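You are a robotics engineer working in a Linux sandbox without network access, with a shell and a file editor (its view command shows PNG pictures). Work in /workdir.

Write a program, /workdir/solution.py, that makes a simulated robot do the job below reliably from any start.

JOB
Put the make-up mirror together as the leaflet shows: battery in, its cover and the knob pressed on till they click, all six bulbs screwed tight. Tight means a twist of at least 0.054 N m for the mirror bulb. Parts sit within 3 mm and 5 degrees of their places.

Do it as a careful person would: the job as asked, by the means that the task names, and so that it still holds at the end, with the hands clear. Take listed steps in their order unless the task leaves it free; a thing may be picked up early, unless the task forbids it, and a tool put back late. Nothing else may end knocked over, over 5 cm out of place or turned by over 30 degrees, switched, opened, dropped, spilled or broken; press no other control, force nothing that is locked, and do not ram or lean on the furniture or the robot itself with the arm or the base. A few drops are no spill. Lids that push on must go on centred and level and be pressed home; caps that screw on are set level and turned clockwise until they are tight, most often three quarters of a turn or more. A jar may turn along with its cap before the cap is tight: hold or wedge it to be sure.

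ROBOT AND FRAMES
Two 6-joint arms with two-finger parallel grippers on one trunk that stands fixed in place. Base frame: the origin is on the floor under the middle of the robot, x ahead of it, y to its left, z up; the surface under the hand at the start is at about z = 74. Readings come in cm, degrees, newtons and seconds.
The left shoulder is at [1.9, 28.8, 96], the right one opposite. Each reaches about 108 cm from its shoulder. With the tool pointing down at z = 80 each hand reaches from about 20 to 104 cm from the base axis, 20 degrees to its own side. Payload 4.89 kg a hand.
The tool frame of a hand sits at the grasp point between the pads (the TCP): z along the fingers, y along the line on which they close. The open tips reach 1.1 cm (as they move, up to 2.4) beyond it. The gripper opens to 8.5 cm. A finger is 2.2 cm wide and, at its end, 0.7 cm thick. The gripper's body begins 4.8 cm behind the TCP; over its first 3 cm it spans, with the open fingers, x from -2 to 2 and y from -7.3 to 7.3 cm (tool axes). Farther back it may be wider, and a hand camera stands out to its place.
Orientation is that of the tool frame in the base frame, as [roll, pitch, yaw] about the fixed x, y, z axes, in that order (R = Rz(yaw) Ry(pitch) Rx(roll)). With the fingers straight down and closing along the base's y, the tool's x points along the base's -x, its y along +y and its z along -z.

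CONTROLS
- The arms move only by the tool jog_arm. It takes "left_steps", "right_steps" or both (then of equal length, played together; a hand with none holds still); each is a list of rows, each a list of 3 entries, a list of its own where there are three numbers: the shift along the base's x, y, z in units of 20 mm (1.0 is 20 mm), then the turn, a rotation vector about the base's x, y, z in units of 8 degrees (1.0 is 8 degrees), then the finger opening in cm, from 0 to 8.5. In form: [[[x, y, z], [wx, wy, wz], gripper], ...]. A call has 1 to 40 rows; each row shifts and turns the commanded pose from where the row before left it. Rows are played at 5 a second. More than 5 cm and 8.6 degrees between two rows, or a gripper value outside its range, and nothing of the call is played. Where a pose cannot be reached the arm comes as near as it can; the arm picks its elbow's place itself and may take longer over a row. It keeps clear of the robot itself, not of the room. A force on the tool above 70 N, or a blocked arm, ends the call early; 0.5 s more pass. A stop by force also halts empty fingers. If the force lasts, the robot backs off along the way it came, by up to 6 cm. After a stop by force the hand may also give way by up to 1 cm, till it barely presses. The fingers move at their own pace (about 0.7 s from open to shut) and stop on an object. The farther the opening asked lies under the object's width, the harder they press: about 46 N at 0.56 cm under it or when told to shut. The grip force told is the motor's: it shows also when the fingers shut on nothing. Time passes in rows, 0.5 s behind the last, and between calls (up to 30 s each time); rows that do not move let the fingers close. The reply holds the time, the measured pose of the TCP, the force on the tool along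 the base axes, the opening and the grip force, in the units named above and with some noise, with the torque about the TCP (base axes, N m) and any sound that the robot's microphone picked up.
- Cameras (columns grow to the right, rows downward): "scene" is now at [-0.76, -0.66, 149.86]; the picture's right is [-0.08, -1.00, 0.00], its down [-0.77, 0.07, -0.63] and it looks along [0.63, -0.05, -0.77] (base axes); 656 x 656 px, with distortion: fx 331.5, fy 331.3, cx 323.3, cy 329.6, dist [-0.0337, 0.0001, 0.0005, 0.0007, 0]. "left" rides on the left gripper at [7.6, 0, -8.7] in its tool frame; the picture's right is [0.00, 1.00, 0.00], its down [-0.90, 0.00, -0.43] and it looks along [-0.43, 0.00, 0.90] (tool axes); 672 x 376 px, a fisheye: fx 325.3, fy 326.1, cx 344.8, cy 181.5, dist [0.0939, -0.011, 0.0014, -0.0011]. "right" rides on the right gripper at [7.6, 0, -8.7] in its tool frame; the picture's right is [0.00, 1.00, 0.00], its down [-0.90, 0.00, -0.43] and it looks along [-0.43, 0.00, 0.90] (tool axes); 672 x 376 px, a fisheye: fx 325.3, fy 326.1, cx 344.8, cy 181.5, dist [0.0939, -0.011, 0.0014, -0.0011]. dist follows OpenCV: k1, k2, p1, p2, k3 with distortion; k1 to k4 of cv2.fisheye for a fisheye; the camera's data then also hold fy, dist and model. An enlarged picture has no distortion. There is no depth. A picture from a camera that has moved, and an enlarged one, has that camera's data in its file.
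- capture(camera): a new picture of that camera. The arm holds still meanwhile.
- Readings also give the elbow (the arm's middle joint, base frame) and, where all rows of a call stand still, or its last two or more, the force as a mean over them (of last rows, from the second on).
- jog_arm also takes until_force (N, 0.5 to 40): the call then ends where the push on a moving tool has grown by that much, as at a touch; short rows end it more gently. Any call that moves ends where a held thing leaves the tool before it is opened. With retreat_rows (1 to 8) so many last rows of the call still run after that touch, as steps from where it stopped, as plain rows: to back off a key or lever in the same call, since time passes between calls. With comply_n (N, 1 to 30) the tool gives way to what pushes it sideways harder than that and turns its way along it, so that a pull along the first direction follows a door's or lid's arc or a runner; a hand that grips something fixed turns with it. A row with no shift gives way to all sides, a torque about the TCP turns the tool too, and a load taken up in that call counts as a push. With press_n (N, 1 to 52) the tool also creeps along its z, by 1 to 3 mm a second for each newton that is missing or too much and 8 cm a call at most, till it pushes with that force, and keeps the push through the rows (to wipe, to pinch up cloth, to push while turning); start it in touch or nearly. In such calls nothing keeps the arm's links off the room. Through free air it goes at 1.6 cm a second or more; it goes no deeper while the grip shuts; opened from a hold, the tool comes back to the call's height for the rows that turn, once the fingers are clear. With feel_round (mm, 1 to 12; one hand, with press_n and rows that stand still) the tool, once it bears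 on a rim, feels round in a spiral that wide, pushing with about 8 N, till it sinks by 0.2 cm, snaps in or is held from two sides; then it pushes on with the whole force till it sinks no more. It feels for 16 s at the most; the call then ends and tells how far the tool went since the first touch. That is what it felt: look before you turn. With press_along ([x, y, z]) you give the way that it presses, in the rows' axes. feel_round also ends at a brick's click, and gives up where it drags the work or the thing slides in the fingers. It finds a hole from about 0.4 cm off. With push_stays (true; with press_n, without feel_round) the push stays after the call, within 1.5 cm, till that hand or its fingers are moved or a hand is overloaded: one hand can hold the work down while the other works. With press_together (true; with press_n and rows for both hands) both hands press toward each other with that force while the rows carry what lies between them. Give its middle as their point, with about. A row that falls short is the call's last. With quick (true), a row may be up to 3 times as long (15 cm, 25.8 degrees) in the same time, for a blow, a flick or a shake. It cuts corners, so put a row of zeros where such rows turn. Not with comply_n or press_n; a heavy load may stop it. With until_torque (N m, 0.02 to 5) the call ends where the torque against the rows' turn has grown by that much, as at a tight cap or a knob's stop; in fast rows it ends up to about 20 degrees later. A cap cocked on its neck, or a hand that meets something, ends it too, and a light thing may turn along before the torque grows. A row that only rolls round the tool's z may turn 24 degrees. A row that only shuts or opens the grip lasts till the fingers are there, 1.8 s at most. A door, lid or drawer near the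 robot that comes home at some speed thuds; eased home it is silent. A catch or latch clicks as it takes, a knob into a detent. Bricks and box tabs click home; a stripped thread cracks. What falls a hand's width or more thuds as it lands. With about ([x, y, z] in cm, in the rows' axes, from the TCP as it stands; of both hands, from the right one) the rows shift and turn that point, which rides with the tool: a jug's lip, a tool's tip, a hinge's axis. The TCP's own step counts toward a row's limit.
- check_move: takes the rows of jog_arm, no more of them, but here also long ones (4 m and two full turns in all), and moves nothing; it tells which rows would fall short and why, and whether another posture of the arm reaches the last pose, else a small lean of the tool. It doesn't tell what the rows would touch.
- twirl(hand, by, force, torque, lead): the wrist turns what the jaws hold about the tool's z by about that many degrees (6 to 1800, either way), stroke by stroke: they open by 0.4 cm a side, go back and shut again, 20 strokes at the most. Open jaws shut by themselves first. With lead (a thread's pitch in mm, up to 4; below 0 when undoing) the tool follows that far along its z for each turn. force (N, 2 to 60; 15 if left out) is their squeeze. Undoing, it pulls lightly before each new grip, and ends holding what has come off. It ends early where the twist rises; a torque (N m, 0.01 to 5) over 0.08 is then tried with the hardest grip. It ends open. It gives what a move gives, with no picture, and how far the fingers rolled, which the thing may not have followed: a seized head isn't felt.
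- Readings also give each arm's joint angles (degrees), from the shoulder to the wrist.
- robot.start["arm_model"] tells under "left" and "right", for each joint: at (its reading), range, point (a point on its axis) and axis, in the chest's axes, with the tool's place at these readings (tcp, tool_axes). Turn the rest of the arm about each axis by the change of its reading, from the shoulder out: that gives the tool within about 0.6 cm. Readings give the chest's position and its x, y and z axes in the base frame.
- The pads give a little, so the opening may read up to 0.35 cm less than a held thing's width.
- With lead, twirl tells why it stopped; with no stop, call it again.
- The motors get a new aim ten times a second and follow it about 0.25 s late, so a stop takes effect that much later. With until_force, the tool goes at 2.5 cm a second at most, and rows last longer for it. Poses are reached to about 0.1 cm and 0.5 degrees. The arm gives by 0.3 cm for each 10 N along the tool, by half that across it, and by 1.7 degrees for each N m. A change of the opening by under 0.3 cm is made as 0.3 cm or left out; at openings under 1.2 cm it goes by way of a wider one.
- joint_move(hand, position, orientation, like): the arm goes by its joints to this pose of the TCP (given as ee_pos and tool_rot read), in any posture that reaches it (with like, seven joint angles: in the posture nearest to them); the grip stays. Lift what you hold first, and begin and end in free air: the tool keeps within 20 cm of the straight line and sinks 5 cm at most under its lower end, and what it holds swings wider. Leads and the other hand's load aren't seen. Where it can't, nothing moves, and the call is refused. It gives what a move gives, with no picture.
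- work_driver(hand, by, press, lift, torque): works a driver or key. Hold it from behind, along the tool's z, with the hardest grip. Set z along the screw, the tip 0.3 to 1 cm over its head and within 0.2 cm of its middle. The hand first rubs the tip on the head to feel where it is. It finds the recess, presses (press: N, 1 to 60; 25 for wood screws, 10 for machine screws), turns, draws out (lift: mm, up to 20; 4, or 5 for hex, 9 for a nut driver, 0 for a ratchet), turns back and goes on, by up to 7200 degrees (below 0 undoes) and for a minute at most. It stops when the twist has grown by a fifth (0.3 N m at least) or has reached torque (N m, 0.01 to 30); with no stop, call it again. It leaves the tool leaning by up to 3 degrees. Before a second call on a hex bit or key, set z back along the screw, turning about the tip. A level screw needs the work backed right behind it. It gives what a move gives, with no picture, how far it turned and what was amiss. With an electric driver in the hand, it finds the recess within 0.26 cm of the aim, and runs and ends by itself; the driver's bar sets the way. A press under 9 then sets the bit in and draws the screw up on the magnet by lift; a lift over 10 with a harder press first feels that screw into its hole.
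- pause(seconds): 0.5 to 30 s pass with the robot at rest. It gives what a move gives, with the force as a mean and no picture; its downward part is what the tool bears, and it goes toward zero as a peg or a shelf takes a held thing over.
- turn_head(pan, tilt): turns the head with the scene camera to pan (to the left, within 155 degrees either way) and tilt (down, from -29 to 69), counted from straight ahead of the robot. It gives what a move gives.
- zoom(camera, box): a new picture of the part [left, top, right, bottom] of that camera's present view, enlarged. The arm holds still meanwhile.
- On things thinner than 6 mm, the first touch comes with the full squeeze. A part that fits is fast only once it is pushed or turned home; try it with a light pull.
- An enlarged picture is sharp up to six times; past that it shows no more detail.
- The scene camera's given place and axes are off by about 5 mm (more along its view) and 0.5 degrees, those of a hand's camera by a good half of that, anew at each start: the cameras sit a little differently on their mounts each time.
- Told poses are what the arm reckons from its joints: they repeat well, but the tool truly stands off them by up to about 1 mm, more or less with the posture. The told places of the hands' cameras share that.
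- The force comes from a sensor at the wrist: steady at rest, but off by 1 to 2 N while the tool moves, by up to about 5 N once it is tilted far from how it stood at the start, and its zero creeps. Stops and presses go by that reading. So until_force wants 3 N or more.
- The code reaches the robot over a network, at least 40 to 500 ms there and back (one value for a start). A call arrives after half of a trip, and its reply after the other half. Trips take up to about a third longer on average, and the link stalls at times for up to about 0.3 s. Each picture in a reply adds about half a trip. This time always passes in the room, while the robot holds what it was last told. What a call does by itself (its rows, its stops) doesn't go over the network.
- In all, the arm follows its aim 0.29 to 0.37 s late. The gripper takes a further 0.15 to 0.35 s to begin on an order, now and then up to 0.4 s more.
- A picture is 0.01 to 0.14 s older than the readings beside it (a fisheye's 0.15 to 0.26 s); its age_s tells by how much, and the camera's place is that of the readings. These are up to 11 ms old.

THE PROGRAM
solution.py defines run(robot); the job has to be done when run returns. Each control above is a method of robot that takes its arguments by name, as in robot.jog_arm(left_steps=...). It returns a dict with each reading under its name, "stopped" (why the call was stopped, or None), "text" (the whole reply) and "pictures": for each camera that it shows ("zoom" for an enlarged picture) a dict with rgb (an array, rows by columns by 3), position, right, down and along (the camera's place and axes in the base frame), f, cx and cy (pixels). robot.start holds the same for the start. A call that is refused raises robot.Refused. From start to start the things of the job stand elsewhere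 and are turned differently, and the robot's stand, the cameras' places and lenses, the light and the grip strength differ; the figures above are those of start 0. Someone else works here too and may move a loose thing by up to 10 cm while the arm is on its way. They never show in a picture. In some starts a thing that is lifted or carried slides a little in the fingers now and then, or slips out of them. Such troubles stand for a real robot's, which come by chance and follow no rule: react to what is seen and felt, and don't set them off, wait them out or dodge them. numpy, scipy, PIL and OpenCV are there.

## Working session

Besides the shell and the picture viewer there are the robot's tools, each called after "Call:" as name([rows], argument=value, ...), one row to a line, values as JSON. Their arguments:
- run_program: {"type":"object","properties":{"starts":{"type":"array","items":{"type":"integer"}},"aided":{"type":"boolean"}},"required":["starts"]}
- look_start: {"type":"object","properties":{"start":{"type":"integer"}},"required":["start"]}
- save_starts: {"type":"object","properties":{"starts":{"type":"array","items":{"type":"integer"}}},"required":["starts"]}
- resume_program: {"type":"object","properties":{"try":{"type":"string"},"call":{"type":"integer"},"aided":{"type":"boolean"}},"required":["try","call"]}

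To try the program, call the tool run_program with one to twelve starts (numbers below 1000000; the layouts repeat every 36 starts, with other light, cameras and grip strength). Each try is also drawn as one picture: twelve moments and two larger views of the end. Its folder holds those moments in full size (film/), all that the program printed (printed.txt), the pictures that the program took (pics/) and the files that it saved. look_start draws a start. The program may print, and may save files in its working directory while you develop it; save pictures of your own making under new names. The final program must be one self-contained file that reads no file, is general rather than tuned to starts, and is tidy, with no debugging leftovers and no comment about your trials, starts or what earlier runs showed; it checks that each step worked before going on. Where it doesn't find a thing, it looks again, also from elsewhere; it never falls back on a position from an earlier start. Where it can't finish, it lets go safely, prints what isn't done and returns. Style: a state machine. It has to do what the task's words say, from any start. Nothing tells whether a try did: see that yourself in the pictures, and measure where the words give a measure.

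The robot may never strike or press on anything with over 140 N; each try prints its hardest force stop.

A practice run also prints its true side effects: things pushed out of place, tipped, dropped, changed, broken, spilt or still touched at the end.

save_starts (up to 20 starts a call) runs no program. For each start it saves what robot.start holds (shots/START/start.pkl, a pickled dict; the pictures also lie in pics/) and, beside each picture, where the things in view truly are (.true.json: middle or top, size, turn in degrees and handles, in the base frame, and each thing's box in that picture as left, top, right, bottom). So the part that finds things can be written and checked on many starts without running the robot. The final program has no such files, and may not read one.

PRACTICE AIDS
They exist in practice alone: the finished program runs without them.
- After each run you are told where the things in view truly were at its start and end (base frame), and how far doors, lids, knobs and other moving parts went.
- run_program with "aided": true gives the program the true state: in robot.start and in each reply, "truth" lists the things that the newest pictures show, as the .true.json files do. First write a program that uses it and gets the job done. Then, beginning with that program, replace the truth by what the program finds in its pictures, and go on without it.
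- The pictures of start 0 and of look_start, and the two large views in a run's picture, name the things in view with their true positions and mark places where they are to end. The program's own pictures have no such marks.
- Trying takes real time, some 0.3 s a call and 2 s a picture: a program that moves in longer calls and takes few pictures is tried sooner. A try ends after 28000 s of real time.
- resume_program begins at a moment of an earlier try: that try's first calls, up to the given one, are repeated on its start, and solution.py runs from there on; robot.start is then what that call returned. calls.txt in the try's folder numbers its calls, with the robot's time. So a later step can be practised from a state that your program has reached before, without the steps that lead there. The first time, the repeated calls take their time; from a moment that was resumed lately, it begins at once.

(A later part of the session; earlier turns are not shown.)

```bash
cd /workdir && cat dev/src/f_work.py
```

```text
# ---------------------------------------------------------------- the steps of the job

SURVEY_SPOTS = np.array([(8, -3), (33, 2), (20, 14), (-6, 10), (-14, -10), (20, -14), (44, -10), (42, 22), (-35, 5)])
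# How far above its place a part may come to rest and still count as being in it.
ENGAGED = {'battery': 0.3, 'cover': 0.45, 'knob': 0.3, 'bulb': 0.55, 'frame': 1.0}
NUDGES = [(0, 0), (0.17, 0), (-0.17, 0), (0, 0.17), (0, -0.17)]
TIGHT = 0.075           # N m; the job asks for 0.054
PITCH = 0.3
THREAD_START = 0.35     # how deep a bulb's tip goes into a socket before it has to be turned
FIRST_TURN = (75, 240)  # the least and the most that a bulb is turned before it is let go
PULL = 1.5              # N that a bulb has to bear before it is let go


class Worker:
    """The steps of the job. Each checks its result, and raises a Setback if that is wrong."""

    def __init__(self, robot):
        self.arms, self.scene = Arms(robot), Scene()
        self.hand = HANDS[0]        # the hand at work,
        self.held = None            # the thing in it,
        self.hold = None            # that thing's pose in the tool frame
        self.width = None           # and the width by which it is held
        self.last_seen = None       # where a lost part was last seen
        self.calibrated = []
        self.moves = 0              # how often a thing was taken
        self.rng = np.random.default_rng(0)

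    # -- moving

    def space(self, hand, more=()):
        carried = self.held if hand == self.hand else None
        load = placed(self.hold, BLOCKS[carried.kind]) if carried else []
        return Space(hand, self.scene.blocks(carried) + list(more), self.arms.joints(OTHER[hand]),
                     self.arms.opening(hand), load)

    def route(self, hand, q):
        """A way to these joint angles; a longer one leads up first and passes over whatever may lie about."""
        start, near, high = self.arms.joints(hand), self.space(hand), self.space(hand, self.scene.clutter())
        if np.isnan(q).any():
            return None
        direct = near.route(start, q) if np.abs(q - start).max() <= 15 else None
        if direct is not None or near.gaps(q)[0] < -0.45:
            return direct
        for space in (high, near):
            ends = [near.way_out(end, space) for end in (start, q)]
            across = None if any(end is None for end in ends) else space.route(*ends)
            if across is not None:
                return [start, *across, q]
        return near.route(start, q)

    def travel(self, hand, q):
        """Goes to these joint angles; where the arm strays from the way, that is planned anew."""
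        pace = 0.5 if self.held and self.held.kind in ('frame', 'foot') else 1.0
        for attempt in range(3):
            route = self.route(hand, q)
            if route is None:
                break
            if self.arms.follow(hand, route, pace / (1 + attempt)):
                return
            note('strayed', self.arms.joints(hand), np.array(route))  # DEV
        raise Setback(f'there is no free way for the {hand} arm')

    def reach(self, tool, sign):
        self.travel(self.hand, backward(self.hand, tool, sign)[0])

    def farthest_behind(self, tool, sign, most):
        """The pose farthest back along the fingers, by `most` at the most, for which the arm has room."""
        tools = tool @ motion([(0, 0, -back, 0, 0, 0) for back in np.arange(most, 1.5, -0.5)])
        return tools[np.argmax(self.space(self.hand).rate(tools[:, None], sign)[0] >= 0)]

    def release(self, width):
        """Opens the jaws a little wider than a thing and draws them back from it."""
        arms, hand = self.arms, self.hand
        arms.grip(hand, opening_for(width))
        arms.line(hand, self.farthest_behind(arms.tool(hand), np.sign(arms.joints(hand)[4]), 3.5), 0.5, 1)

    def take_turn(self, hand, park=PARKS[0]):
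        """Makes this the hand at work, with the other one parked."""
        if np.abs(self.arms.joints(OTHER[hand]) - park).max() > 5:
            if park is not PARKS[0] or self.route(OTHER[hand], park) is None:
                self.travel(hand, PARKS[0])
            self.travel(OTHER[hand], park)
        self.hand = hand

    def park(self):
        self.travel(self.hand, PARKS[0])
        self.travel(OTHER[self.hand], PARKS[0])

    # -- looking

    def locate(self):
        """Finds board, foot, frame and leaflet from high above."""
        for hand in HANDS:
            tool = self.arms.tool(hand)
            self.arms.line(hand, shift(0, 0, max(110 - tool[2, 3], 0)) @ tool, 4)
        views = []
        for change in ([0, 0, 0, 0, 0, 0], [0, 0, 0, 22, 0, 0], [-25, 0, 0, 0, 0, -25], [20, 0, 0, -15, 0, 20]):
            for hand in HANDS:
                self.travel(hand, PARKS[0] + change)
                views.append(self.arms.picture(hand))
            board, quality = find_board(views)
            note('board', quality, board)  # DEV
            if quality > GOOD_FIT + 0.1:
                break
        if quality < GOOD_FIT - 0.1:
            raise Setback('the parts board was not found')
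        self.scene.things = [Thing('board', board), Thing('foot', board @ FOOT_ON_BOARD),
                             Thing('frame', board @ FRAME_IN_CRADLE), Thing('leaflet', find_leaflet(views, board)[0])]
        return views

    def calibrate(self, hand):
        """Learns how the hand's camera is mounted, by turning it round over the board."""
        board, foot, frame = (self.scene.one(kind) for kind in ('board', 'foot', 'frame'))
        self.take_turn(hand)
        space = self.space(hand, self.scene.clutter())
        for spot in [(0, -3), (8, -3), (15, -2), (23, -2), (30, -4)]:
            q = backward(hand, board.pose @ shift(*spot, 14) @ turn(X, 180), 1.0)[0]
            stations = np.array([[*q[:5], roll] for roll in (-120, 0, 120)])
            if not workable(stations).all() or q[2] < 16 or space.gaps(stations).min() < 1:
                continue
            views = []
            for q in stations:
                self.travel(hand, q)
                views.append(self.arms.picture(hand))
            error, poses, quality = calibrate(views, [foot, board], [foot, frame])
            note('calibrate', hand, quality, step_between(CAMERA, error @ CAMERA), items=[('foot', poses[0])])  # DEV
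            if quality > GOOD_FIT:
                self.arms.mount_error[hand] = error
                foot.pose, board.pose = poses
                frame.pose = board.pose @ FRAME_IN_CRADLE
                self.calibrated.append(hand)
                return
        self.scene.things, self.calibrated = [], []
        raise Setback(f'the {hand} camera does not show the board where it seemed to be')

    def look_down_on(self, spot):
        """A picture from above a spot of the board, or None if no hand can get there."""
        ways = list(product((0, 15, 30), range(0, 360, 45)))
        tools = np.array([self.scene.one('board').pose @ shift(*spot, 0) @ turn(Z, heading) @ turn(X, 180 - lean)
                          @ shift(0, 3, -36) @ inverse(CAMERA) for lean, heading in ways])
        dislike = [lean / 15 + 0.5 * (heading % 180 > 0) for lean, heading in ways]
        options = []
        for hand in HANDS:
            space = Space(hand, self.scene.blocks() + self.scene.clutter(), PARKS[0], 8.5)
            cost, _, q = postures(space, tools[:, None], -1.0)
            cost += dislike + effort(q, self.arms.joints(hand)) + (hand != self.hand)
            options.append((cost.min(), hand, q[cost.argmin()]))
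        cost, hand, q = min(options, key=lambda option: option[0])
        if not np.isfinite(cost):
            return None
        self.take_turn(hand)
        self.travel(hand, q)
        if self.arms.jaws[hand] < 8.4:
            self.arms.grip(hand, 8.5)
        return self.arms.picture(hand)

    def spot_of(self, pose):
        return moved(inverse(self.scene.one('board').pose), pose[:3, 3])[:2]

    def missing(self):
        return [kind for kind, count in COUNT.items() if len(self.scene.every(kind)) < count]

    def survey(self):
        """Looks from one spot after the other until all loose parts are known; gives the views."""
        spots, fallen = SURVEY_SPOTS, self.last_seen is not None
        if fallen:
            near = self.spot_of(self.last_seen)
            spots = [near, *sorted(spots + self.rng.uniform(-4, 4, spots.shape), key=lambda s: np.hypot(*(s - near)))]
        views = []
        for spot in spots:
            view = self.look_down_on(spot) if self.missing() else None
            if view is None:
                continue
            views.append(view)
            note('survey', spot, view=view)  # DEV
            for kind in self.missing():
                misses = 0
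                for point in likely_spots(view, self.scene, kind, fallen):
                    thing = recognise(self.arms.enlarged(self.hand, point, 5.5), self.scene, kind, point, fallen)
                    misses += thing is None
                    self.scene.things += [thing] if thing else []
                    if kind not in self.missing() or misses == 2:
                        break
        self.last_seen = self.scene.one('foot').pose
        return views

    def find_again(self, thing):
        """Looks for the foot or the frame around where it was."""
        for aside in ((0, 0), (7, -7), (-7, -7)):
            view = self.look_down_on(self.spot_of(thing.pose) + aside)
            pose, quality = find_moved(view, self.scene, thing) if view else (None, 0)
            note('find again', thing.kind, quality, view=view, items=[(thing.kind, pose)] if view else [])  # DEV
            if quality > GOOD_FIT + 0.1:
                return self.scene.update(thing, pose)
        raise Setback(f'the {thing.kind} was not found')

    def lose(self, thing, why):
        """Forgets where a thing is, so that it is looked for again."""
        if thing is self.held:
            self.scene.update(thing, self.arms.tool(self.hand) @ self.hold)
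            self.held = None
        self.last_seen, thing.lost, thing.place = thing.pose, True, None
        if thing.kind in COUNT:
            self.scene.things.remove(thing)
        return Setback(f'the {thing.kind} {why}')

    def look_again_at(self, thing):
        """Measures a thing from close by."""
        blockers = self.scene.blockers(thing)
        if thing.kind in ('frame', 'foot'):
            view = self.arms.picture(self.hand)
            pose, quality = fit_large(view, thing.kind, [thing.pose], blockers)
        else:
            view = self.arms.enlarged(self.hand, thing.pose[:3, 3], 6.0)
            if thing.place is None:
                pose, quality = fit_loose(view, self.scene, thing.kind, [thing.pose], blockers)
            else:
                pose, quality = fit([view], SHAPE[thing.kind], thing.pose, (0.15, 0.15, 0.02, 1, 1, 0), blockers)
        note('again', thing.kind, quality, step_between(thing.pose, pose), view=view, items=[(thing.kind, pose)])  # DEV
        if quality < GOOD_FIT or (thing.place is not None and distance(pose, thing.pose) > 0.6):
            raise self.lose(thing, 'is not where it was')
        self.scene.update(thing, pose)

    def look_at_held(self, view):
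        """Measures how the held thing sits between the pads, be it as it was taken or after a slide."""
        kind, tool = self.held.kind, self.arms.tool(self.hand)
        about = tool @ shift(*self.hold[:3, 3]) if kind in COUNT else tool
        doubt = (0.15, 0.03, 0.1, 3, 4, 3) if kind == 'bulb' else (0.15, 0.03, 0.02, 0.1, 0.2, 0.3)
        slide = np.array([0.55, 0, 0.45, 0, 10, 0])
        blockers = [(bulb.pose, SHAPE['bulb']) for bulb in self.scene.every('bulb') if bulb is not self.held]
        pose, quality = fit([view], SHAPE[kind], tool @ self.hold, doubt, blockers, about)
        slid, slid_quality = fit([view], SHAPE[kind], tool @ self.hold, doubt + slide, blockers, about)
        note('held', kind, quality, slid_quality, step_between(self.hold, inverse(tool) @ pose), step_between(self.hold, inverse(tool) @ slid), view=view, items=[(kind, pose), (kind, slid)])  # DEV
        if slid_quality > quality + (0.08 if kind in SIZE else 0.05 if kind == 'bulb' else 0):
            pose, quality = slid, slid_quality
        if quality < 0.3:
            raise Setback(f'the {kind} cannot be made out between the fingers')
        self.hold = inverse(tool) @ pose

    def look_at_goal(self, goal):
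        """Measures the held thing, and under it the thing that is to take it."""
        held, base = self.held, goal.base
        view = (self.arms.enlarged(self.hand, goal.pose[:3, 3], 9) if held.kind in COUNT
                else self.arms.picture(self.hand))
        self.look_at_held(view)
        if goal.place is None or held.kind == 'frame':      # the frame hides the foot
            return
        blockers = self.scene.blockers(base, held) + [(view.tool @ self.hold, SHAPE[held.kind])]
        seen, quality = fit([view], SHAPE[base.kind], base.pose, (0.25, 0.25, 0, 0, 0, 0.6), blockers,
                            shift(*goal.pose[:3, 3]))
        note('base', base.kind, quality, step_between(base.pose, seen), view=view, items=[(base.kind, seen)])  # DEV
        if quality > GOOD_FIT:
            self.scene.update(base, seen)
        elif held.kind in SIZE:
            base.lost = True
            raise Setback('the foot is not where it was')

    # -- taking and putting

    def check_hold(self):
        if abs(self.arms.opening(self.hand) - self.width) > 0.6 or self.arms.squeeze(self.hand) < 4:
            raise self.lose(self.held, 'is no longer held')

    def take(self, thing, plan):
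        """Looks at the thing from close by, grips it and lifts it."""
        arms, hand, grasp = self.arms, plan.hand, plan.grasp
        self.moves += 1
        note('take', thing.kind, hand, plan.cost, grasp.dislike, plan.sign, plan.park[0], plan.goal.place)  # DEV
        self.take_turn(hand, plan.park)
        if arms.jaws[hand] > opening_for(grasp.width):
            arms.grip(hand, opening_for(grasp.width))
        self.reach(thing.pose @ grasp.look, plan.sign)
        arms.grip(hand, opening_for(grasp.width))
        self.look_again_at(thing)
        space = Space(hand, self.scene.blocks(thing), plan.park, opening_for(grasp.width))
        if space.rate(pick_stations(thing.pose, [grasp]), plan.sign, SLACK)[0][0] < 0:
            raise Setback(f'the {thing.kind} lies differently from what was planned for')
        tool = thing.pose @ grasp.tool
        arms.settle(hand, tool @ shift(0, 0, -2.5), 0.1)
        if arms.line(hand, tool, 0.3, 1, until_force=6):
            arms.line(hand, arms.tool(hand) @ shift(0, 0, -3), 0.7, 1)
            self.scene.snags.append(thing.pose[:3, 3])
            raise self.lose(thing, 'lies differently: the fingers met something')
        arms.settle(hand, tool, 0.08)
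        arms.grip(hand, grasp.width - 0.4 if thing.kind == 'bulb' else 0)
< truncated lines 288-305 >
... sign, q = postures(space, stations, SLACK)
        sight = moved(stations[:, 1], np.linspace(CAMERA[:3, 3], self.hold[:3, 3], 12)[:-2])
        cost += [goal.dislike for goal in goals] + effort(q, self.arms.joints(self.hand))
        cost += np.clip(1.8 - block_gaps(sight, space.blocks).min(1), 0, 3)
        return (goals[cost.argmin()], sign[cost.argmin()]) if np.isfinite(cost.min()) else None

    def put(self, goals):
        """Carries the held thing to one of the goals, lines it up by sight and lets go of it there."""
        thing, nudges, choice = self.held, list(NUDGES), None
        if thing.kind == 'bulb':        # from higher up the camera sees past the bulbs that stand about
            goals = goals + [replace(goal, hover=goal.hover + 3, dislike=goal.dislike + 0.6) for goal in goals]
        for _ in range(len(NUDGES) + 4):
            choice = (choice and self.placing([choice[0]])) or self.placing(goals)
            if not choice or not nudges:
                break
            goal, sign = choice
            self.reach(self.tool_over(goal, goal.hover), sign)
            self.check_hold()
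            self.look_at_goal(goal)
            off = step_between(self.arms.tool(self.hand), self.tool_over(goal, goal.hover))
            if np.abs(off / [1, 1, 1, 6, 6, 6]).max() < 0.5 and self.lower(goal, nudges.pop(0)):
                return self.let_go(goal)
        raise Setback(f'the {thing.kind} could not be brought into its place')

    def set_aside(self):
        """Puts the held thing down where it can be taken up again."""
        thing = self.held
        rings = self.scene.standing_goals(thing) if thing.kind == 'bulb' else []
        self.put(rings if self.placing(rings) else self.scene.resting_goals(thing))

    def set_down(self):
        """Lowers the held thing straight down until it bears, and lets go of it."""
        arms, hand = self.arms, self.hand
        arms.line(hand, shift(0, 0, TABLE_Z - arms.tool(hand)[2, 3]) @ arms.tool(hand), 0.4, 1, until_force=5)
        setback = self.lose(self.held, 'had to be set down')
        self.release(self.width)
        raise setback

    def tool_over(self, goal, height):
        return shift(0, 0, height) @ goal.pose @ inverse(self.hold)

    def lower(self, goal, nudge):
        """Lowers the held thing until it bears; if it has not gone into its place, lifts it again and says so."""
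        arms, hand, kind = self.arms, self.hand, self.held.kind
        across = unit(arms.tool(hand)[:3, 1] * (1, 1, 0))
        aside = shift(*(nudge[0] * np.cross(across, Z) + nudge[1] * across))

        def above():
            return arms.tool(hand)[2, 3] - self.tool_over(goal, 0)[2, 3]

        arms.settle(hand, aside @ self.tool_over(goal, goal.hover - 0.6), 0.04)
        arms.sounds.clear()
        note('above', arms.force(hand), items=[(kind, arms.tool(hand) @ self.hold)])  # DEV
        arms.line(hand, aside @ self.tool_over(goal, -0.12 if goal.place else -0.6), 0.15, 1, until_force=5)
        note('lowered', above(), arms.force(hand), arms.sounds, items=[(kind, arms.tool(hand) @ self.hold)])  # DEV
        if goal.place and above() > ENGAGED[kind]:
            arms.play(hand, [], 2, press_n=8, press_along=[0, 0, -1], feel_round=2 if kind == 'bulb' else 3)
            note('felt', above(), step_between(self.tool_over(goal, 0), arms.tool(hand)), arms.force(hand), arms.sounds, items=[(kind, arms.tool(hand) @ self.hold)])  # DEV
            arms.play(hand, (0, 0, 0.2, 0, 0, 0), 1)
        self.check_hold()
        if goal.place is None:
            return True
        if above() < ENGAGED[kind]:
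            felt = step_between(self.tool_over(goal, 0), arms.tool(hand))
            self.scene.update(goal.base, shift(*felt[:2], 0) @ goal.base.pose)
            return True
        arms.line(hand, shift(0, 0, goal.hover - above()) @ arms.tool(hand), 0.5, 1)
        return False

    def let_go(self, goal):
        thing = self.held
        self.held, thing.place = None, goal.place
        self.scene.update(thing, goal.base.pose @ SEAT['frame'] if (thing.kind, goal.place) == ('frame', 'seat')
                          else goal.pose)
        self.release(self.width)
        note('let go', self.arms.force(self.hand), self.arms.sounds, items=[(thing.kind, thing.pose)])  # DEV
        if goal.place is not None:
            self.check_place(thing)

    def check_place(self, thing):
        """Makes sure by sight that a thing sits where it was put."""
        view = (self.arms.enlarged(self.hand, thing.pose[:3, 3], 6) if thing.kind in COUNT
                else self.arms.picture(self.hand))
        about = thing.pose @ shift(0, -11.5 * (thing.kind == 'frame'), 0)
        pose, quality = fit([view], SHAPE[thing.kind], thing.pose, (0.2, 0.2, 0.2, 2, 2, 2),
                            self.scene.blockers(thing), about)
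        off = step_between(about, pose @ inverse(thing.pose) @ about)[:3]
        off = abs(off[2]) if thing.kind == 'frame' else np.linalg.norm(off)      # the foot may slide with the frame
        note('placed', thing.kind, quality, off, step_between(thing.pose, pose), view=view, items=[(thing.kind, pose)])  # DEV
        if quality < 0.35 or off > 0.6:
            raise self.lose(thing, 'did not stay in its place')

    def press(self, thing):
        """Presses a part down with the shut fingertips until it clicks."""
        arms, hand, top = self.arms, self.hand, thing.pose @ shift(0, 0, SIZE[thing.kind][2] / 2)
        ways = list(product((0, 12, -12, 25, -25), range(0, 360, 30)))
        tools = np.array([top @ turn(Z, heading) @ turn(X, 180) @ turn(Y, tilt)
                          @ shift(0.9 * np.sign(tilt), 0, -tip_reach(0)) for tilt, heading in ways])
        stations = np.stack([shift(0, 0, height) @ tools for height in (0.0, 2.0)], 1)
        options = []
        for hand in HANDS:
            cost, sign, q = postures(Space(hand, self.scene.blocks(thing), PARKS[0], 0), stations)
            cost += [abs(tilt) / 8 for tilt, _ in ways] + 2 * effort(q, arms.joints(hand))
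            options.append((cost.min(), hand, sign[cost.argmin()], *stations[cost.argmin()]))
        cost, hand, sign, touching, hovering = min(options, key=lambda option: option[0])
        if not np.isfinite(cost):
            raise Setback(f'the {thing.kind} cannot be reached to press it')
        self.take_turn(hand)
        arms.line(hand, shift(0, 0, 1.5) @ arms.tool(hand))
        arms.grip(hand, 0)
        self.reach(hovering, sign)
        arms.settle(hand, hovering, 0.08)
        arms.line(hand, shift(0, 0, -0.3) @ touching, 0.2, until_force=5)
        note('touch', step_between(touching, arms.tool(hand)), arms.force(hand), arms.sounds)  # DEV
        for force in (14, 23, 32, 41, 48, 52):
            arms.play(hand, [], 6, press_n=force, press_along=[0, 0, -1])
            note('press', force, step_between(touching, arms.tool(hand)), arms.force(hand), arms.sounds)  # DEV
            if arms.clicked():
                break
        arms.settle(hand, hovering, 0.3)
        if not arms.clicked():
            raise self.lose(thing, 'did not click')
        thing.fast = True

    # -- screwing

    def look_at_socket(self, index, pulled=0.0):
        """Measures the standing frame, above all around one socket, and the bulb in the hand.

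        The frame stands where it was, or has followed a pull by `pulled`.
        """
        frame, tool = self.scene.one('frame'), self.arms.tool(self.hand)
        mouth = frame.pose @ shift(*SOCKETS[index], SOCKET_MOUTH)
        views = [self.arms.picture(self.hand), self.arms.enlarged(self.hand, moved(mouth, (0, 0, 2)), 4.5)]
        blockers = self.scene.blockers(frame, self.held)
        if self.held:
            self.look_at_held(views[1])
            blockers.append((tool @ self.hold, SHAPE['bulb']))
        for doubt in ((0.3, 0.1, 0.3, 0.6 + 2 * pulled, 1.0, 0.4), (1.2, 0.1, 1.2, 1.0, 5.0, 0.5)):
            seen, quality = best_of(fit(views, SHAPE['frame'], frame.pose @ shift(0, 0, out), doubt, blockers, mouth)
                                    for out in {0.0, pulled})
            if quality > GOOD_FIT:
                break
        note('socket', index, quality, step_between(mouth, seen @ inverse(frame.pose) @ mouth), view=views[0], items=[('frame', seen)])  # DEV
        note('', view=views[1], items=[('frame', seen)])  # DEV
        if quality < GOOD_FIT:
            self.scene.one('foot').lost = True
            raise Setback('the mirror is not where it was')
        self.scene.update(frame, seen)

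    def start_thread(self, index):
        """Sets the held bulb into a socket, turns it until the thread holds it and lets go of it."""
        arms, hand, bulb, frame = self.arms, self.hand, self.held, self.scene.one('frame')
        for nudge in [(0, 0), *NUDGES]:
            stroke = self.scene.stroke(frame.pose, index, hand, arms.joints(OTHER[hand]), inverse(self.hold),
                                       bulb, SLACK)
            note('stroke', index, stroke.sign, stroke.start, stroke.length)  # DEV
            if stroke.length < FIRST_TURN[0]:
                break
            angles = np.arange(0, min(stroke.length, FIRST_TURN[1]) + 1, 7.5)
            start = stroke.start + (stroke.length - angles[-1]) / 2

            def tool_at(depth, angle=0.0):
                return (in_socket(frame.pose, index, depth) @ shift(*nudge, 0) @ turn(Z, -start - angle)
                        @ inverse(self.hold))

            self.reach(tool_at(-1.5), stroke.sign)
            self.check_hold()
            for _ in range(3):
                before = arms.tool(hand)
                self.look_at_socket(index)
                arms.settle(hand, tool_at(-0.7), 0.04)
                if np.linalg.norm(np.cross(arms.tool(hand)[:3, 3] - before[:3, 3], frame.pose[:3, 2])) < 0.25:
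                    break
            if self.turn_in(index, tool_at, angles):
                self.held, bulb.place = None, ('socket', index)
                bulb.pose = in_socket(frame.pose, index, THREAD_START + PITCH * angles[-1] / 360)
                return self.release(GLOBE)
            self.check_hold()
        raise Setback('the bulb did not catch in its socket')

    def depth_in(self, index):
        """How deep the held bulb's tip is in a socket."""
        mouth = in_socket(self.scene.one('frame').pose, index, 0)
        return -(inverse(mouth) @ self.arms.tool(self.hand) @ self.hold)[2, 3]

    def turn_in(self, index, tool_at, angles):
        """Pushes the bulb lightly on the thread and turns it; unless it then holds on, draws it out again."""
        arms, hand, frame = self.arms, self.hand, self.scene.one('frame')
        outward = frame.pose[:3, 2]
        # The frame gives way to the push, the more so the higher up it is pushed.
        pushed = THREAD_START + 0.1 + 0.008 * (in_socket(frame.pose, index)[2, 3] - BOARD_Z - FOOT_HEIGHT)
        free = arms.steady_force(hand) @ outward
        arms.line(hand, tool_at(pushed), 0.15, 1, until_force=5)
        note('in', self.depth_in(index), pushed, bool(arms.now['stopped']), arms.steady_force(hand) @ outward - free, items=[('bulb', arms.tool(hand) @ self.hold), ('frame', frame.pose)])  # DEV
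        if self.depth_in(index) > THREAD_START - 0.2:
            tools = np.array([tool_at(pushed + PITCH * angle / 360, angle) for angle in angles])
            arms.play(hand, step_between(tools[:-1], tools[1:]), 1)
            note('turned', self.depth_in(index), arms.now['stopped'], arms.steady_force(hand) @ outward - free, arms.sounds, items=[('bulb', arms.tool(hand) @ self.hold), ('frame', frame.pose)])  # DEV
            rest = THREAD_START + PITCH * angles[-1] / 360
            if self.holds_on(index, free, rest):
                arms.line(hand, shift(*(self.depth_in(index) - rest) * outward) @ arms.tool(hand), 0.3, 1)
                return True
        arms.line(hand, shift(*(self.depth_in(index) + 1.5) * outward) @ arms.tool(hand), 0.4, 1, until_force=6)
        return False

    def holds_on(self, index, free, rest):
        """Pulls lightly at the bulb: in the thread it resists, or else the light mirror is seen to follow it."""
        arms, hand, frame = self.arms, self.hand, self.scene.one('frame')
        standing, outward = frame.pose, frame.pose[:3, 2]
        for _ in range(7):
            arms.play(hand, (*0.16 * outward, 0, 0, 0), 1)
            pull = free - arms.steady_force(hand) @ outward
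            note('pull', self.depth_in(index), pull)  # DEV
            if pull > PULL:
                return True
        try:
            self.look_at_socket(index, max(rest - 0.1 - self.depth_in(index), 0))
        except Setback:
            return True     # in doubt it is safer to let go than to drag the mirror along
        followed = self.depth_in(index) > 0.1
        note('followed', self.depth_in(index))  # DEV
        self.scene.update(frame, standing)
        return followed

    def tighten(self, index, plan):
        """Twirls the bulb in a socket until it has twice stood up to the twist."""
        arms, hand, frame, bulb = self.arms, plan.hand, self.scene.one('frame'), self.scene.at(('socket', index))
        depth = -moved(inverse(in_socket(frame.pose, index, 0)), bulb.pose[:3, 3])[2]

        angle = min(plan.length - 2 * STROKE_STEP, 120)

        def tool_at(depth):
            return in_socket(frame.pose, index, depth) @ turn(Z, -plan.start - (plan.length - angle) / 2) @ AXIAL_GRASP

        self.take_turn(hand, plan.park)
        if arms.jaws[hand] != opening_for(GLOBE):
            arms.grip(hand, opening_for(GLOBE))
        self.reach(self.farthest_behind(tool_at(0.5), plan.sign, 4.0), plan.sign)
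        self.look_at_socket(index)
        arms.settle(hand, tool_at(-1.5), 0.05)
        stopped, stalls = arms.line(hand, tool_at(depth), 0.4, 1, until_force=6), 0
        total = []  # DEV
        for _ in range(0 if stopped else 18):
            arms.settle(hand, tool_at(depth), 0.08)
            reply = arms.call('twirl', hand=hand, by=float(angle), force=10, torque=TIGHT, lead=10 * PITCH)
            stopped, rolled = reply['stopped'] or '', abs(reply['fingers rolled'])
            total.append(round(rolled) if not stopped else (round(rolled), stopped[:14]))  # DEV
            depth = min(depth + PITCH * rolled / 360, BULB_TIP - BULB_COLLAR)
            stalls = (stalls + 1 if rolled < 10 else 1) if 'twist' in stopped else 0
            if stalls == 2 or 'nothing' in stopped:
                break
        note('twirled', index, total, depth, arms.sounds, items=[('bulb', in_socket(frame.pose, index)), ('frame', frame.pose)])  # DEV
        self.release(GLOBE)
        bulb.pose = in_socket(frame.pose, index, BULB_TIP - BULB_COLLAR if stalls == 2 else depth)
        self.look_at_socket(index)      # the frame has some play in the foot
        self.check_place(bulb)
        if stalls < 2:
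            raise Setback('the bulb did not get tight')
        bulb.fast = True
```

```bash
cd /workdir && cat dev/src/e_arms.py dev/src/c_plan.py
```

```text
# ---------------------------------------------------------------- driving the robot

FELL_SHORT = 'a pose was out of reach'


class Setback(Exception):
    """A step did not go as planned; the job looks again and goes on from what it finds."""


class Arms:
    """Moves, grips and pictures, with the robot's latest readings."""

    def __init__(self, robot):
        self.robot, self.now = robot, robot.start
        self.jaws = {hand: min(float(self.now[hand + '_opening']), 8.5) for hand in HANDS}
        self.mount_error = {hand: np.eye(4) for hand in HANDS}
        self.lens = robot.start['pictures']
        self.sounds = []

    def call(self, control, **arguments):
        note.save()  # DEV
        try:
            reply = getattr(self.robot, control)(**arguments)
        except self.robot.Refused as refusal:
            raise Setback(f'{control} was refused: {refusal}') from refusal
        note.n += 1; note.last = reply.get('truth') or getattr(note, 'last', None)  # DEV
        note.lines(reply, self.robot)  # DEV
        if 'left_ee_pos' in reply:
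            self.now = reply
        self.sounds += [line for line in reply['text'].splitlines() if line.startswith('heard')]
        return reply

    def tool(self, hand):
        T = shift(*self.now[hand + '_ee_pos'])
        T[:3, :3] = Rotation.from_euler('xyz', self.now[hand + '_tool_rot'], degrees=True).as_matrix()
        return T

    def joints(self, hand):
        return np.delete(np.array(self.now[hand + '_joint angles'], float), 2)

    def opening(self, hand):
        return float(self.now[hand + '_opening'])

    def squeeze(self, hand):
        return float(self.now[hand + '_gripper_force'])

    def steady_force(self, hand):
        """The force on the tool as a mean over a moment's rest."""
        self.play(hand, [], 3)
        return np.array(self.now[hand + '_mean force'], float)

    def clicked(self):
        """Whether something snapped home since the sounds were last cleared, and did not come off again."""
        heard = ' '.join(self.sounds)
        return max(heard.rfind('snap'), heard.rfind('click')) > heard.rfind('pop')

    def play(self, hand, steps, rest=0, **options):
        """Plays steps (shift in cm, turn in degrees) and some still rows; tells why it stopped, if it did."""
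        steps = np.vstack([np.reshape(steps, (-1, 6)), np.zeros((rest, 6))])
        rows = [[(step[:3] / 2).tolist(), (step[3:] / 8).tolist(), self.jaws[hand]] for step in steps]
        for first in range(0, len(rows), 40):
            reply = self.call('jog_arm', **{hand + '_steps': rows[first:first + 40]}, **options)
            leant, short = 'leant on' in reply['text'], 'out of reach' in reply['text']
            if reply['stopped'] or leant or short:
                note('stopped', reply['stopped']) if 'until_force' not in options or not reply['stopped'] else 0  # DEV
                return reply['stopped'] or ('the arm leant on something' if leant else FELL_SHORT)
        return None

    def line(self, hand, target, pace=2.0, rest=0, **options):
        """Goes straight to a pose, `pace` cm a row."""
        step = step_between(self.tool(hand), target)
        rows = int(max(np.linalg.norm(step[:3]) / pace, np.linalg.norm(step[3:]) / 7.0)) + 1
        return self.play(hand, [step / rows] * rows, rest, **options)

    def settle(self, hand, target, tolerance=0.05):
        """Goes to a pose in free air and takes out what error remains."""
        for _ in range(4):
            step = step_between(self.tool(hand), target)
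            if np.linalg.norm(step[:3]) < tolerance and np.linalg.norm(step[3:]) < 0.6:
                return
            if np.linalg.norm(step[:3]) < 0.3 and np.linalg.norm(step[3:]) < 1.5:
                stopped = self.play(hand, step * [0.8, 0.8, 0.8, 0.5, 0.5, 0.5], 1)
            else:
                stopped = self.line(hand, target, 1.2, 1)
            if stopped:
                raise Setback(f'the {hand} hand was stopped: {stopped}')
        if distance(self.tool(hand), target) > tolerance + 0.3:
            raise Setback(f'the {hand} hand did not get to its place')

    def follow(self, hand, route, pace=1.0):
        """Follows straight lines between joint angles; tells whether the arm could keep to them."""
        dense = np.vstack([np.linspace(a, b, int(np.abs(b - a).max() * 3) + 2) for a, b in zip(route, route[1:])])
        poses = forward(hand, dense)[0]
        steps = step_between(poses[:-1], poses[1:])
        way = np.r_[0, np.cumsum(np.maximum(np.linalg.norm(steps[:, :3], axis=1) / 4.0,
                                            np.linalg.norm(steps[:, 3:], axis=1) / 7.5) / pace)]
        # The first and the last rows are shorter, to start and stop softly.
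        rows = int(way[-1]) + 4
        length = np.minimum(np.minimum(np.arange(rows) + 1, rows - np.arange(rows)) / 4, 1)
        marks = np.searchsorted(way, np.cumsum(length) / length.sum() * way[-1] - 1e-9)
        poses = poses[np.minimum(marks, len(poses) - 1)]
        stopped = self.play(hand, step_between(np.concatenate([[self.tool(hand)], poses[:-1]]), poses), 1)
        if stopped not in (None, FELL_SHORT):
            raise Setback(f'the {hand} hand was stopped on its way: {stopped}')
        return stopped is None

    def grip(self, hand, opening):
        self.jaws[hand] = float(opening)
        self.play(hand, [], 4)

    def picture(self, hand):
        return View(self.call('capture', camera=hand)['pictures'][hand], hand, self.tool(hand),
                    self.opening(hand), self.mount_error[hand])

    def enlarged(self, hand, point, radius):
        """An enlarged picture of what lies within `radius` of a point."""
        lens = self.lens[hand]
        local = moved(inverse(self.tool(hand) @ self.mount_error[hand] @ CAMERA), point)
        size = np.array(lens['rgb'].shape[1::-1])
        half = np.clip(lens['f'] * radius / np.linalg.norm(local), 50, size[1] / 2)
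        middle = np.clip(through_lens(lens, local), half, size - half)
        box = np.r_[middle - half, middle + half].astype(int).tolist()
        return View(self.call('zoom', camera=hand, box=box)['pictures']['zoom'], hand, self.tool(hand),
                    self.opening(hand), self.mount_error[hand])


# ---------------------------------------------------------------- choosing arm, grasp and posture

JAW_PLAY = 1.1          # how much wider than a part the jaws open
LIFT = 2.5
SLACK = 0.2             # how much of the planned room may be lost to what the close look shows
FRAME_DROPS = (0.3, 0.9, 1.5)   # heights over its seat at which the frame may be let go
STROKE_STEP = 15.0
TWIRL_ROOM = 120.0      # the least turn that the wrist needs to twirl
FRAME_SWAYS = motion([(0, 0, 0.6, 2, 1, 0), (0, 0, 0.6, -2, -1, 0), (0, 0, -0.6, 0, 0, 0)])
FOOT_SHIFTS = [(0, 4.2), (2, 3.7), (-2, 3.7), (3.5, 2.3), (4.2, 0), (-4.2, 0), (0, -4.2), (0, 2), (0, 0)]
FOOT_ASIDE = [(3, -3), (0, -4.2), (4.2, 0), (-3, -3)]     # away from a bulb that lies behind it
FOOT_TURNS = (0, 10, -10, 24, -24, 40, -40, 55, -55)
UNSEEN_TABLE = block((90, 0, 52), (140, 300, 100))


@dataclass
class Goal:
    """Where a part is to be let go, in the frame of the thing that takes it, and how far above that it hovers."""
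    base: Thing
    offset: np.ndarray
    place: object = None
    hover: float = 2.0
    dislike: float = 0.0

    @property
    def pose(self):
        return self.base.pose @ self.offset


@dataclass
class Transfer:
    hand: str
    park: np.ndarray    # joint angles of the other arm
    grasp: Grasp
    sign: float         # the way that the wrist is bent
    goal: Goal
    cost: float


@dataclass
class Stroke:
    hand: str
    park: np.ndarray
    sign: float
    start: float        # the bulb's clockwise angle in its socket when the turn begins
    length: float


def opening_for(width):
    return min(width + JAW_PLAY, 8.5)


def pick_stations(source, grasps):
    return source @ np.array([[grasp.tool, grasp.tool @ shift(0, 0, -2.5), grasp.look] for grasp in grasps])


def put_stations(goals, tools):
    """Where the hand lets go, hovers and backs off to, for goals and the tool's poses in the part's frame."""
    tools = np.array([goal.pose for goal in goals]) @ tools
    raised = tools.copy()
    raised[:, 2, 3] += [goal.hover for goal in goals]
    return np.stack([tools, raised, tools @ shift(0, 0, -3.5)], 1)


def in_socket(frame, index, depth=BULB_TIP - BULB_COLLAR):
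    """Pose of a bulb whose tip is that deep in a socket; by default right home."""
    return frame @ shift(*SOCKETS[index], SOCKET_MOUTH + BULB_TIP - depth)


def strain(room, sign, q):
    """How little a posture is liked: for lack of room, a flipped wrist or a stretched elbow."""
    cost = 3 * np.clip(0.4 - room, 0, 0.4) + 0.3 * (sign < 0) + np.clip(40 - np.nan_to_num(q[:, 2]), 0, 40) / 30
    return np.where(room >= 0, cost, np.inf)


def effort(q, other_q):
    return np.nan_to_num(np.abs(q - other_q)) @ np.array([3, 3, 3, 2, 2, 1.5]) / 1000


def postures(space, stations, slack=0.0):
    """Cost, wrist sign and first joint angles for each sequence of tool poses."""
    room, q = space.rate(stations, 1.0, slack)
    sign = np.ones(len(room))
    rest = np.flatnonzero(room < 0)
    if len(rest):
        room[rest], q[rest] = space.rate(stations[rest], -1.0, slack)
        sign[rest] = -1
    return strain(room, sign, q[:, 0]), sign, q[:, 0]


class Scene:
    """What is known of the things on the table, and what the arms can do among them."""

    def __init__(self):
        self.things = []
        self.snags = []     # points at which the fingers met something on their way to a part

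    def every(self, kind):
        return [thing for thing in self.things if thing.kind == kind]

    def one(self, kind):
        return next(iter(self.every(kind)), None)

    def at(self, place):
        return next((thing for thing in self.things if thing.place == place), None)

    def lying_bulbs(self):
        return [bulb for bulb in self.every('bulb') if bulb.place is None]

    def riders(self, thing):
        """The parts that are mounted on a thing and go where it goes."""
        bulbs = [bulb for bulb in self.every('bulb') if bulb.place and bulb.place[0] == 'socket']
        seated = [part for part in self.things if part.place == 'seat']
        return {'frame': bulbs, 'foot': seated + bulbs}.get(thing.kind, [])

    def update(self, thing, pose):
        for rider in self.riders(thing):
            rider.pose = pose @ inverse(thing.pose) @ rider.pose
        thing.pose, thing.lost = pose, False

    def blocks(self, *without):
        without = [*without, *(rider for thing in without if thing for rider in self.riders(thing))]
        return [b for thing in self.things if thing not in without for b in placed(thing.pose, BLOCKS[thing.kind])]

    def blockers(self, *without):
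        return [(thing.pose, SHAPE[thing.kind]) for thing in self.things if thing not in without]

    def clutter(self):
        """A block over the table in which something may lie that is not known."""
        board = self.one('board')
        return placed(board.pose, [block((0, 0, 0), (130, 70, 12.4))]) if board else [UNSEEN_TABLE]

    def ground_under(self, points):
        """Height of the foot, the board or the table under points."""
        on_foot, on_board = (moved(inverse(self.one(kind).pose), points)[..., :2] for kind in ('foot', 'board'))
        return np.select([(np.abs(on_foot) < FOOT_SIZE / 2).all(-1),
                          (np.abs(on_board - BOARD_MIDDLE) < BOARD_SIZE / 2).all(-1)],
                         [BOARD_Z + FOOT_HEIGHT, BOARD_Z], TABLE_Z)

    def supports(self, kind):
        """The things into or onto which a loose part of this kind may have sunk."""
        return [self.one('board')] + [self.one('foot')] * (kind in SEAT)

    def has_room(self, kind, pose, gap, *without):
        balls = balls_of(placed(pose, BLOCKS[kind]))
        return (block_gaps(balls[:, :3], self.blocks(*without)) - balls[:, 3]).min() > gap

    # -- goals

    def ring_pose(self, index):
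        return self.one('board').pose @ shift(*RINGS[index], RING_HEIGHT + BULB_COLLAR)

    def free_rings(self, bulb):
        return [i for i in range(len(RINGS)) if self.has_room('bulb', self.ring_pose(i), 0.2, self.one('board'), bulb)]

    def ring_goals(self, rings):
        return [Goal(self.one('board'), shift(*RINGS[i], RING_HEIGHT + BULB_COLLAR) @ T, ('ring', i), 2.2)
                for i in rings for T in SAME['bulb']]

    def standing_goals(self, bulb):
        return self.ring_goals(self.free_rings(bulb))

    def seat_goals(self, kind):
        foot = self.one('foot')
        if kind == 'frame':
            return [Goal(foot, shift(0, 0, drop) @ SEAT[kind], 'seat', 4.9 - drop, drop) for drop in FRAME_DROPS]
        return [Goal(foot, SEAT[kind] @ T, 'seat', 2.4) for T in SAME[kind]]

    def resting_goals(self, thing, ways=None):
        """Free level places on the board and the table, the nearest first, with the part headed in all directions.

        Battery, cover and knob lie there in any of the given ways, by default as they do now.
        """
        board = self.one('board')
        if thing.kind == 'frame':
            return [Goal(board, FRAME_IN_CRADLE, hover=3.0), Goal(board, FRAME_ON_CRADLE, dislike=0.2)]
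        if thing.kind == 'foot':
            return [Goal(board, FOOT_ON_BOARD)]
        if thing.kind == 'bulb':        # it lies level, or tilted with its thread on the ground
            tilt = angle_between(thing.pose[:3, 2], Z)
            rest = shift(0, 0, 0.12) @ turn(X, tilt) if 60 < tilt < 80 else turn(X, 90)
            rests = [shift(0, 0, RESTING_HEIGHT['bulb']) @ rest
                     @ turn(Z, 90 - np.degrees(np.arctan2(thing.pose[2, 1], thing.pose[2, 0])))]
        else:
            present = max(UPRIGHT + UPSIDE_DOWN + ON_A_SIDE, key=lambda way: way[2, :3] @ thing.pose[2, :3])
            rests = [lying(thing.kind, way) for way in ways or [present]]
        spots = [(x, y, 0) for x in range(-10, 31, 8) for y in (-16, -13)]
        spots += [(x, y, TABLE_Z - BOARD_Z) for x in (42, 48) for y in range(-12, 19, 7)]
        offsets = [shift(*spot) @ turn(Z, angle) @ rest
                   for spot, angle, rest in product(spots, range(0, 360, 45), rests)]
        goals = [Goal(board, offset) for offset in offsets
                 if self.has_room(thing.kind, shift(0, 0, 1) @ board.pose @ offset, 0.5, thing)]
        return sorted(goals, key=lambda goal: distance(goal.pose, thing.pose))

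    def righting_goals(self, thing):
        """Resting places at which a tumbled part is a quarter turn nearer to upright."""
        return self.resting_goals(thing, ON_A_SIDE if thing.pose[2, 2] < -0.5 else UPRIGHT)[:128]

    # -- plans

    def transfer(self, thing, goals, hands=HANDS, parks=PARKS[:1], source=None, grasps=None):
        """The best way for one hand to take a thing to one of the goals, or None."""
        source = thing.pose if source is None else source
        grasps = (grasps or grasps_for(thing.kind, source)) if goals else []
        blocks, best = self.blocks(thing), None
        wary = 0.15 * sum(np.linalg.norm(snag - source[:3, 3]) < 2.5 for snag in self.snags)
        for park, hand, width in product(parks, hands, sorted({grasp.width for grasp in grasps})):
            if best and park is not best.park:
                break
            group = [grasp for grasp in grasps if grasp.width == width]
            space = Space(hand, blocks, park, opening_for(width))
            cost, sign, q = postures(space, pick_stations(source, group), -wary)
            cost += [grasp.dislike for grasp in group]
            order = [i for i in np.argsort(cost) if np.isfinite(cost[i])]
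            for first in range(0, len(order), 6):
                if best and best.cost < cost[order[first]] + 0.3:
                    break
                index, ends = map(list, zip(*product(order[first:first + 6], goals)))
                total, _, put_q = postures(space, put_stations(ends, np.array([group[i].tool for i in index])))
                total += cost[index] + [goal.dislike for goal in ends] + effort(put_q, q[index])
                k = int(np.argmin(total))
                if np.isfinite(total[k]) and (best is None or total[k] < best.cost):
                    best = Transfer(hand, park, group[index[k]], sign[index[k]], ends[k], total[k])
        return best

    def relay(self, thing, goals):
        """A transfer to a resting place from which the thing can be taken to one of the goals, or None."""
        places = [goal for goal in self.resting_goals(thing) if distance(goal.pose, thing.pose) > 1]
        choices = [grasps for grasps in (grasps_for(thing.kind, thing.pose), makeshift_grasps(thing))
                   if grasps and self.transfer(thing, [Goal(thing, np.eye(4), hover=LIFT)], grasps=grasps)]
        for grasps, first in product(choices, range(0, len(places), 16)):
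            batch = places[first:first + 16]
            while step := self.transfer(thing, batch, grasps=grasps):
                if self.transfer(thing, goals, source=step.goal.pose):
                    return step
                batch = [goal for goal in batch if goal is not step.goal]
        return None

    def stroke(self, frame, index, hand, park, tool, held=None, slack=0.0):
        """The longest clockwise turn that a hand can give a bulb at a socket of the frame so placed.

        `tool` is the tool's pose in the bulb's frame.
        """
        bulbs = [b for i in range(len(SOCKETS)) if i != index for b in placed(in_socket(frame, i), BLOCKS['bulb'])]
        blocks = self.blocks(self.one('frame'), held) + placed(frame, BLOCKS['frame']) + bulbs
        space = Space(hand, blocks, park, opening_for(GLOBE))
        angles = np.arange(0, 720, STROKE_STEP)
        rolled = motion([(0, 0, 0, 0, 0, -angle) for angle in angles]) @ tool
        stations = np.stack([in_socket(frame, index, depth) @ rolled for depth in (-1.5, 1.2)], 1)
        best = Stroke(hand, park, 1.0, 0.0, 0.0)
        for sign in (1.0, -1.0):
            room, q = space.rate(stations, sign, slack)
            joined = (room[1:] >= 0) & (room[:-1] >= 0) & (np.abs(np.diff(q[:, 0], axis=0)).max(1) < 2 * STROKE_STEP)
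            run = max(np.split(angles, np.flatnonzero(~joined) + 1), key=len)
            if run[-1] - run[0] > best.length:
                best = Stroke(hand, park, sign, run[0], run[-1] - run[0])
        return best

    def screwing(self, frame, index, hands=HANDS):
        """The hand and posture with the most room to twirl a bulb in that socket, or None."""
        for park in PARKS:
            best = max((self.stroke(frame, index, hand, park, AXIAL_GRASP) for hand in hands), key=lambda s: s.length)
            if best.length >= TWIRL_ROOM:
                return best
        return None

    def can_move(self, thing, goals):
        return bool(self.transfer(thing, goals, parks=PARKS) or self.relay(thing, goals))

    def suits_the_arms(self, sways):
        """Whether the frame can be stood in the foot, and all its sockets got at however it sways."""
        standing = self.one('foot').pose @ SEAT['frame']
        return (all(self.screwing(standing @ sway, index) for sway in sways for index in range(len(SOCKETS)))
                and self.can_move(self.one('frame'), self.seat_goals('frame')))

    def frees_a_bulb(self):
        return any(self.can_move(bulb, self.standing_goals(bulb)) for bulb in self.lying_bulbs())

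    def foot_place(self, turns, shifts, wanted):
        """The first of these places for the foot that gives a scene as wanted, or None."""
        board, foot = self.one('board'), self.one('foot')
        for angle, (x, y) in product(turns, shifts):
            goal, trial = Goal(board, FOOT_ON_BOARD @ shift(x, y, 0) @ turn(Z, angle)), deepcopy(self)
            trial.update(trial.one('foot'), goal.pose)
            if (np.abs(step_between(foot.pose, goal.pose)).max() > 1
                    and self.has_room('foot', shift(0, 0, 0.8) @ goal.pose, 0.2, foot)
                    and wanted(trial) and self.transfer(foot, [goal], parks=PARKS)):
                return goal
        return None

    def better_foot_place(self):
        """The nearest place for the foot that suits the arms; None if its own does, or none does."""
        for sways in (FRAME_SWAYS, [np.eye(4)]):
            if self.suits_the_arms(sways):
                break
            if goal := self.foot_place(FOOT_TURNS, FOOT_SHIFTS, lambda trial: trial.suits_the_arms(sways)):
                return goal
        return None
```

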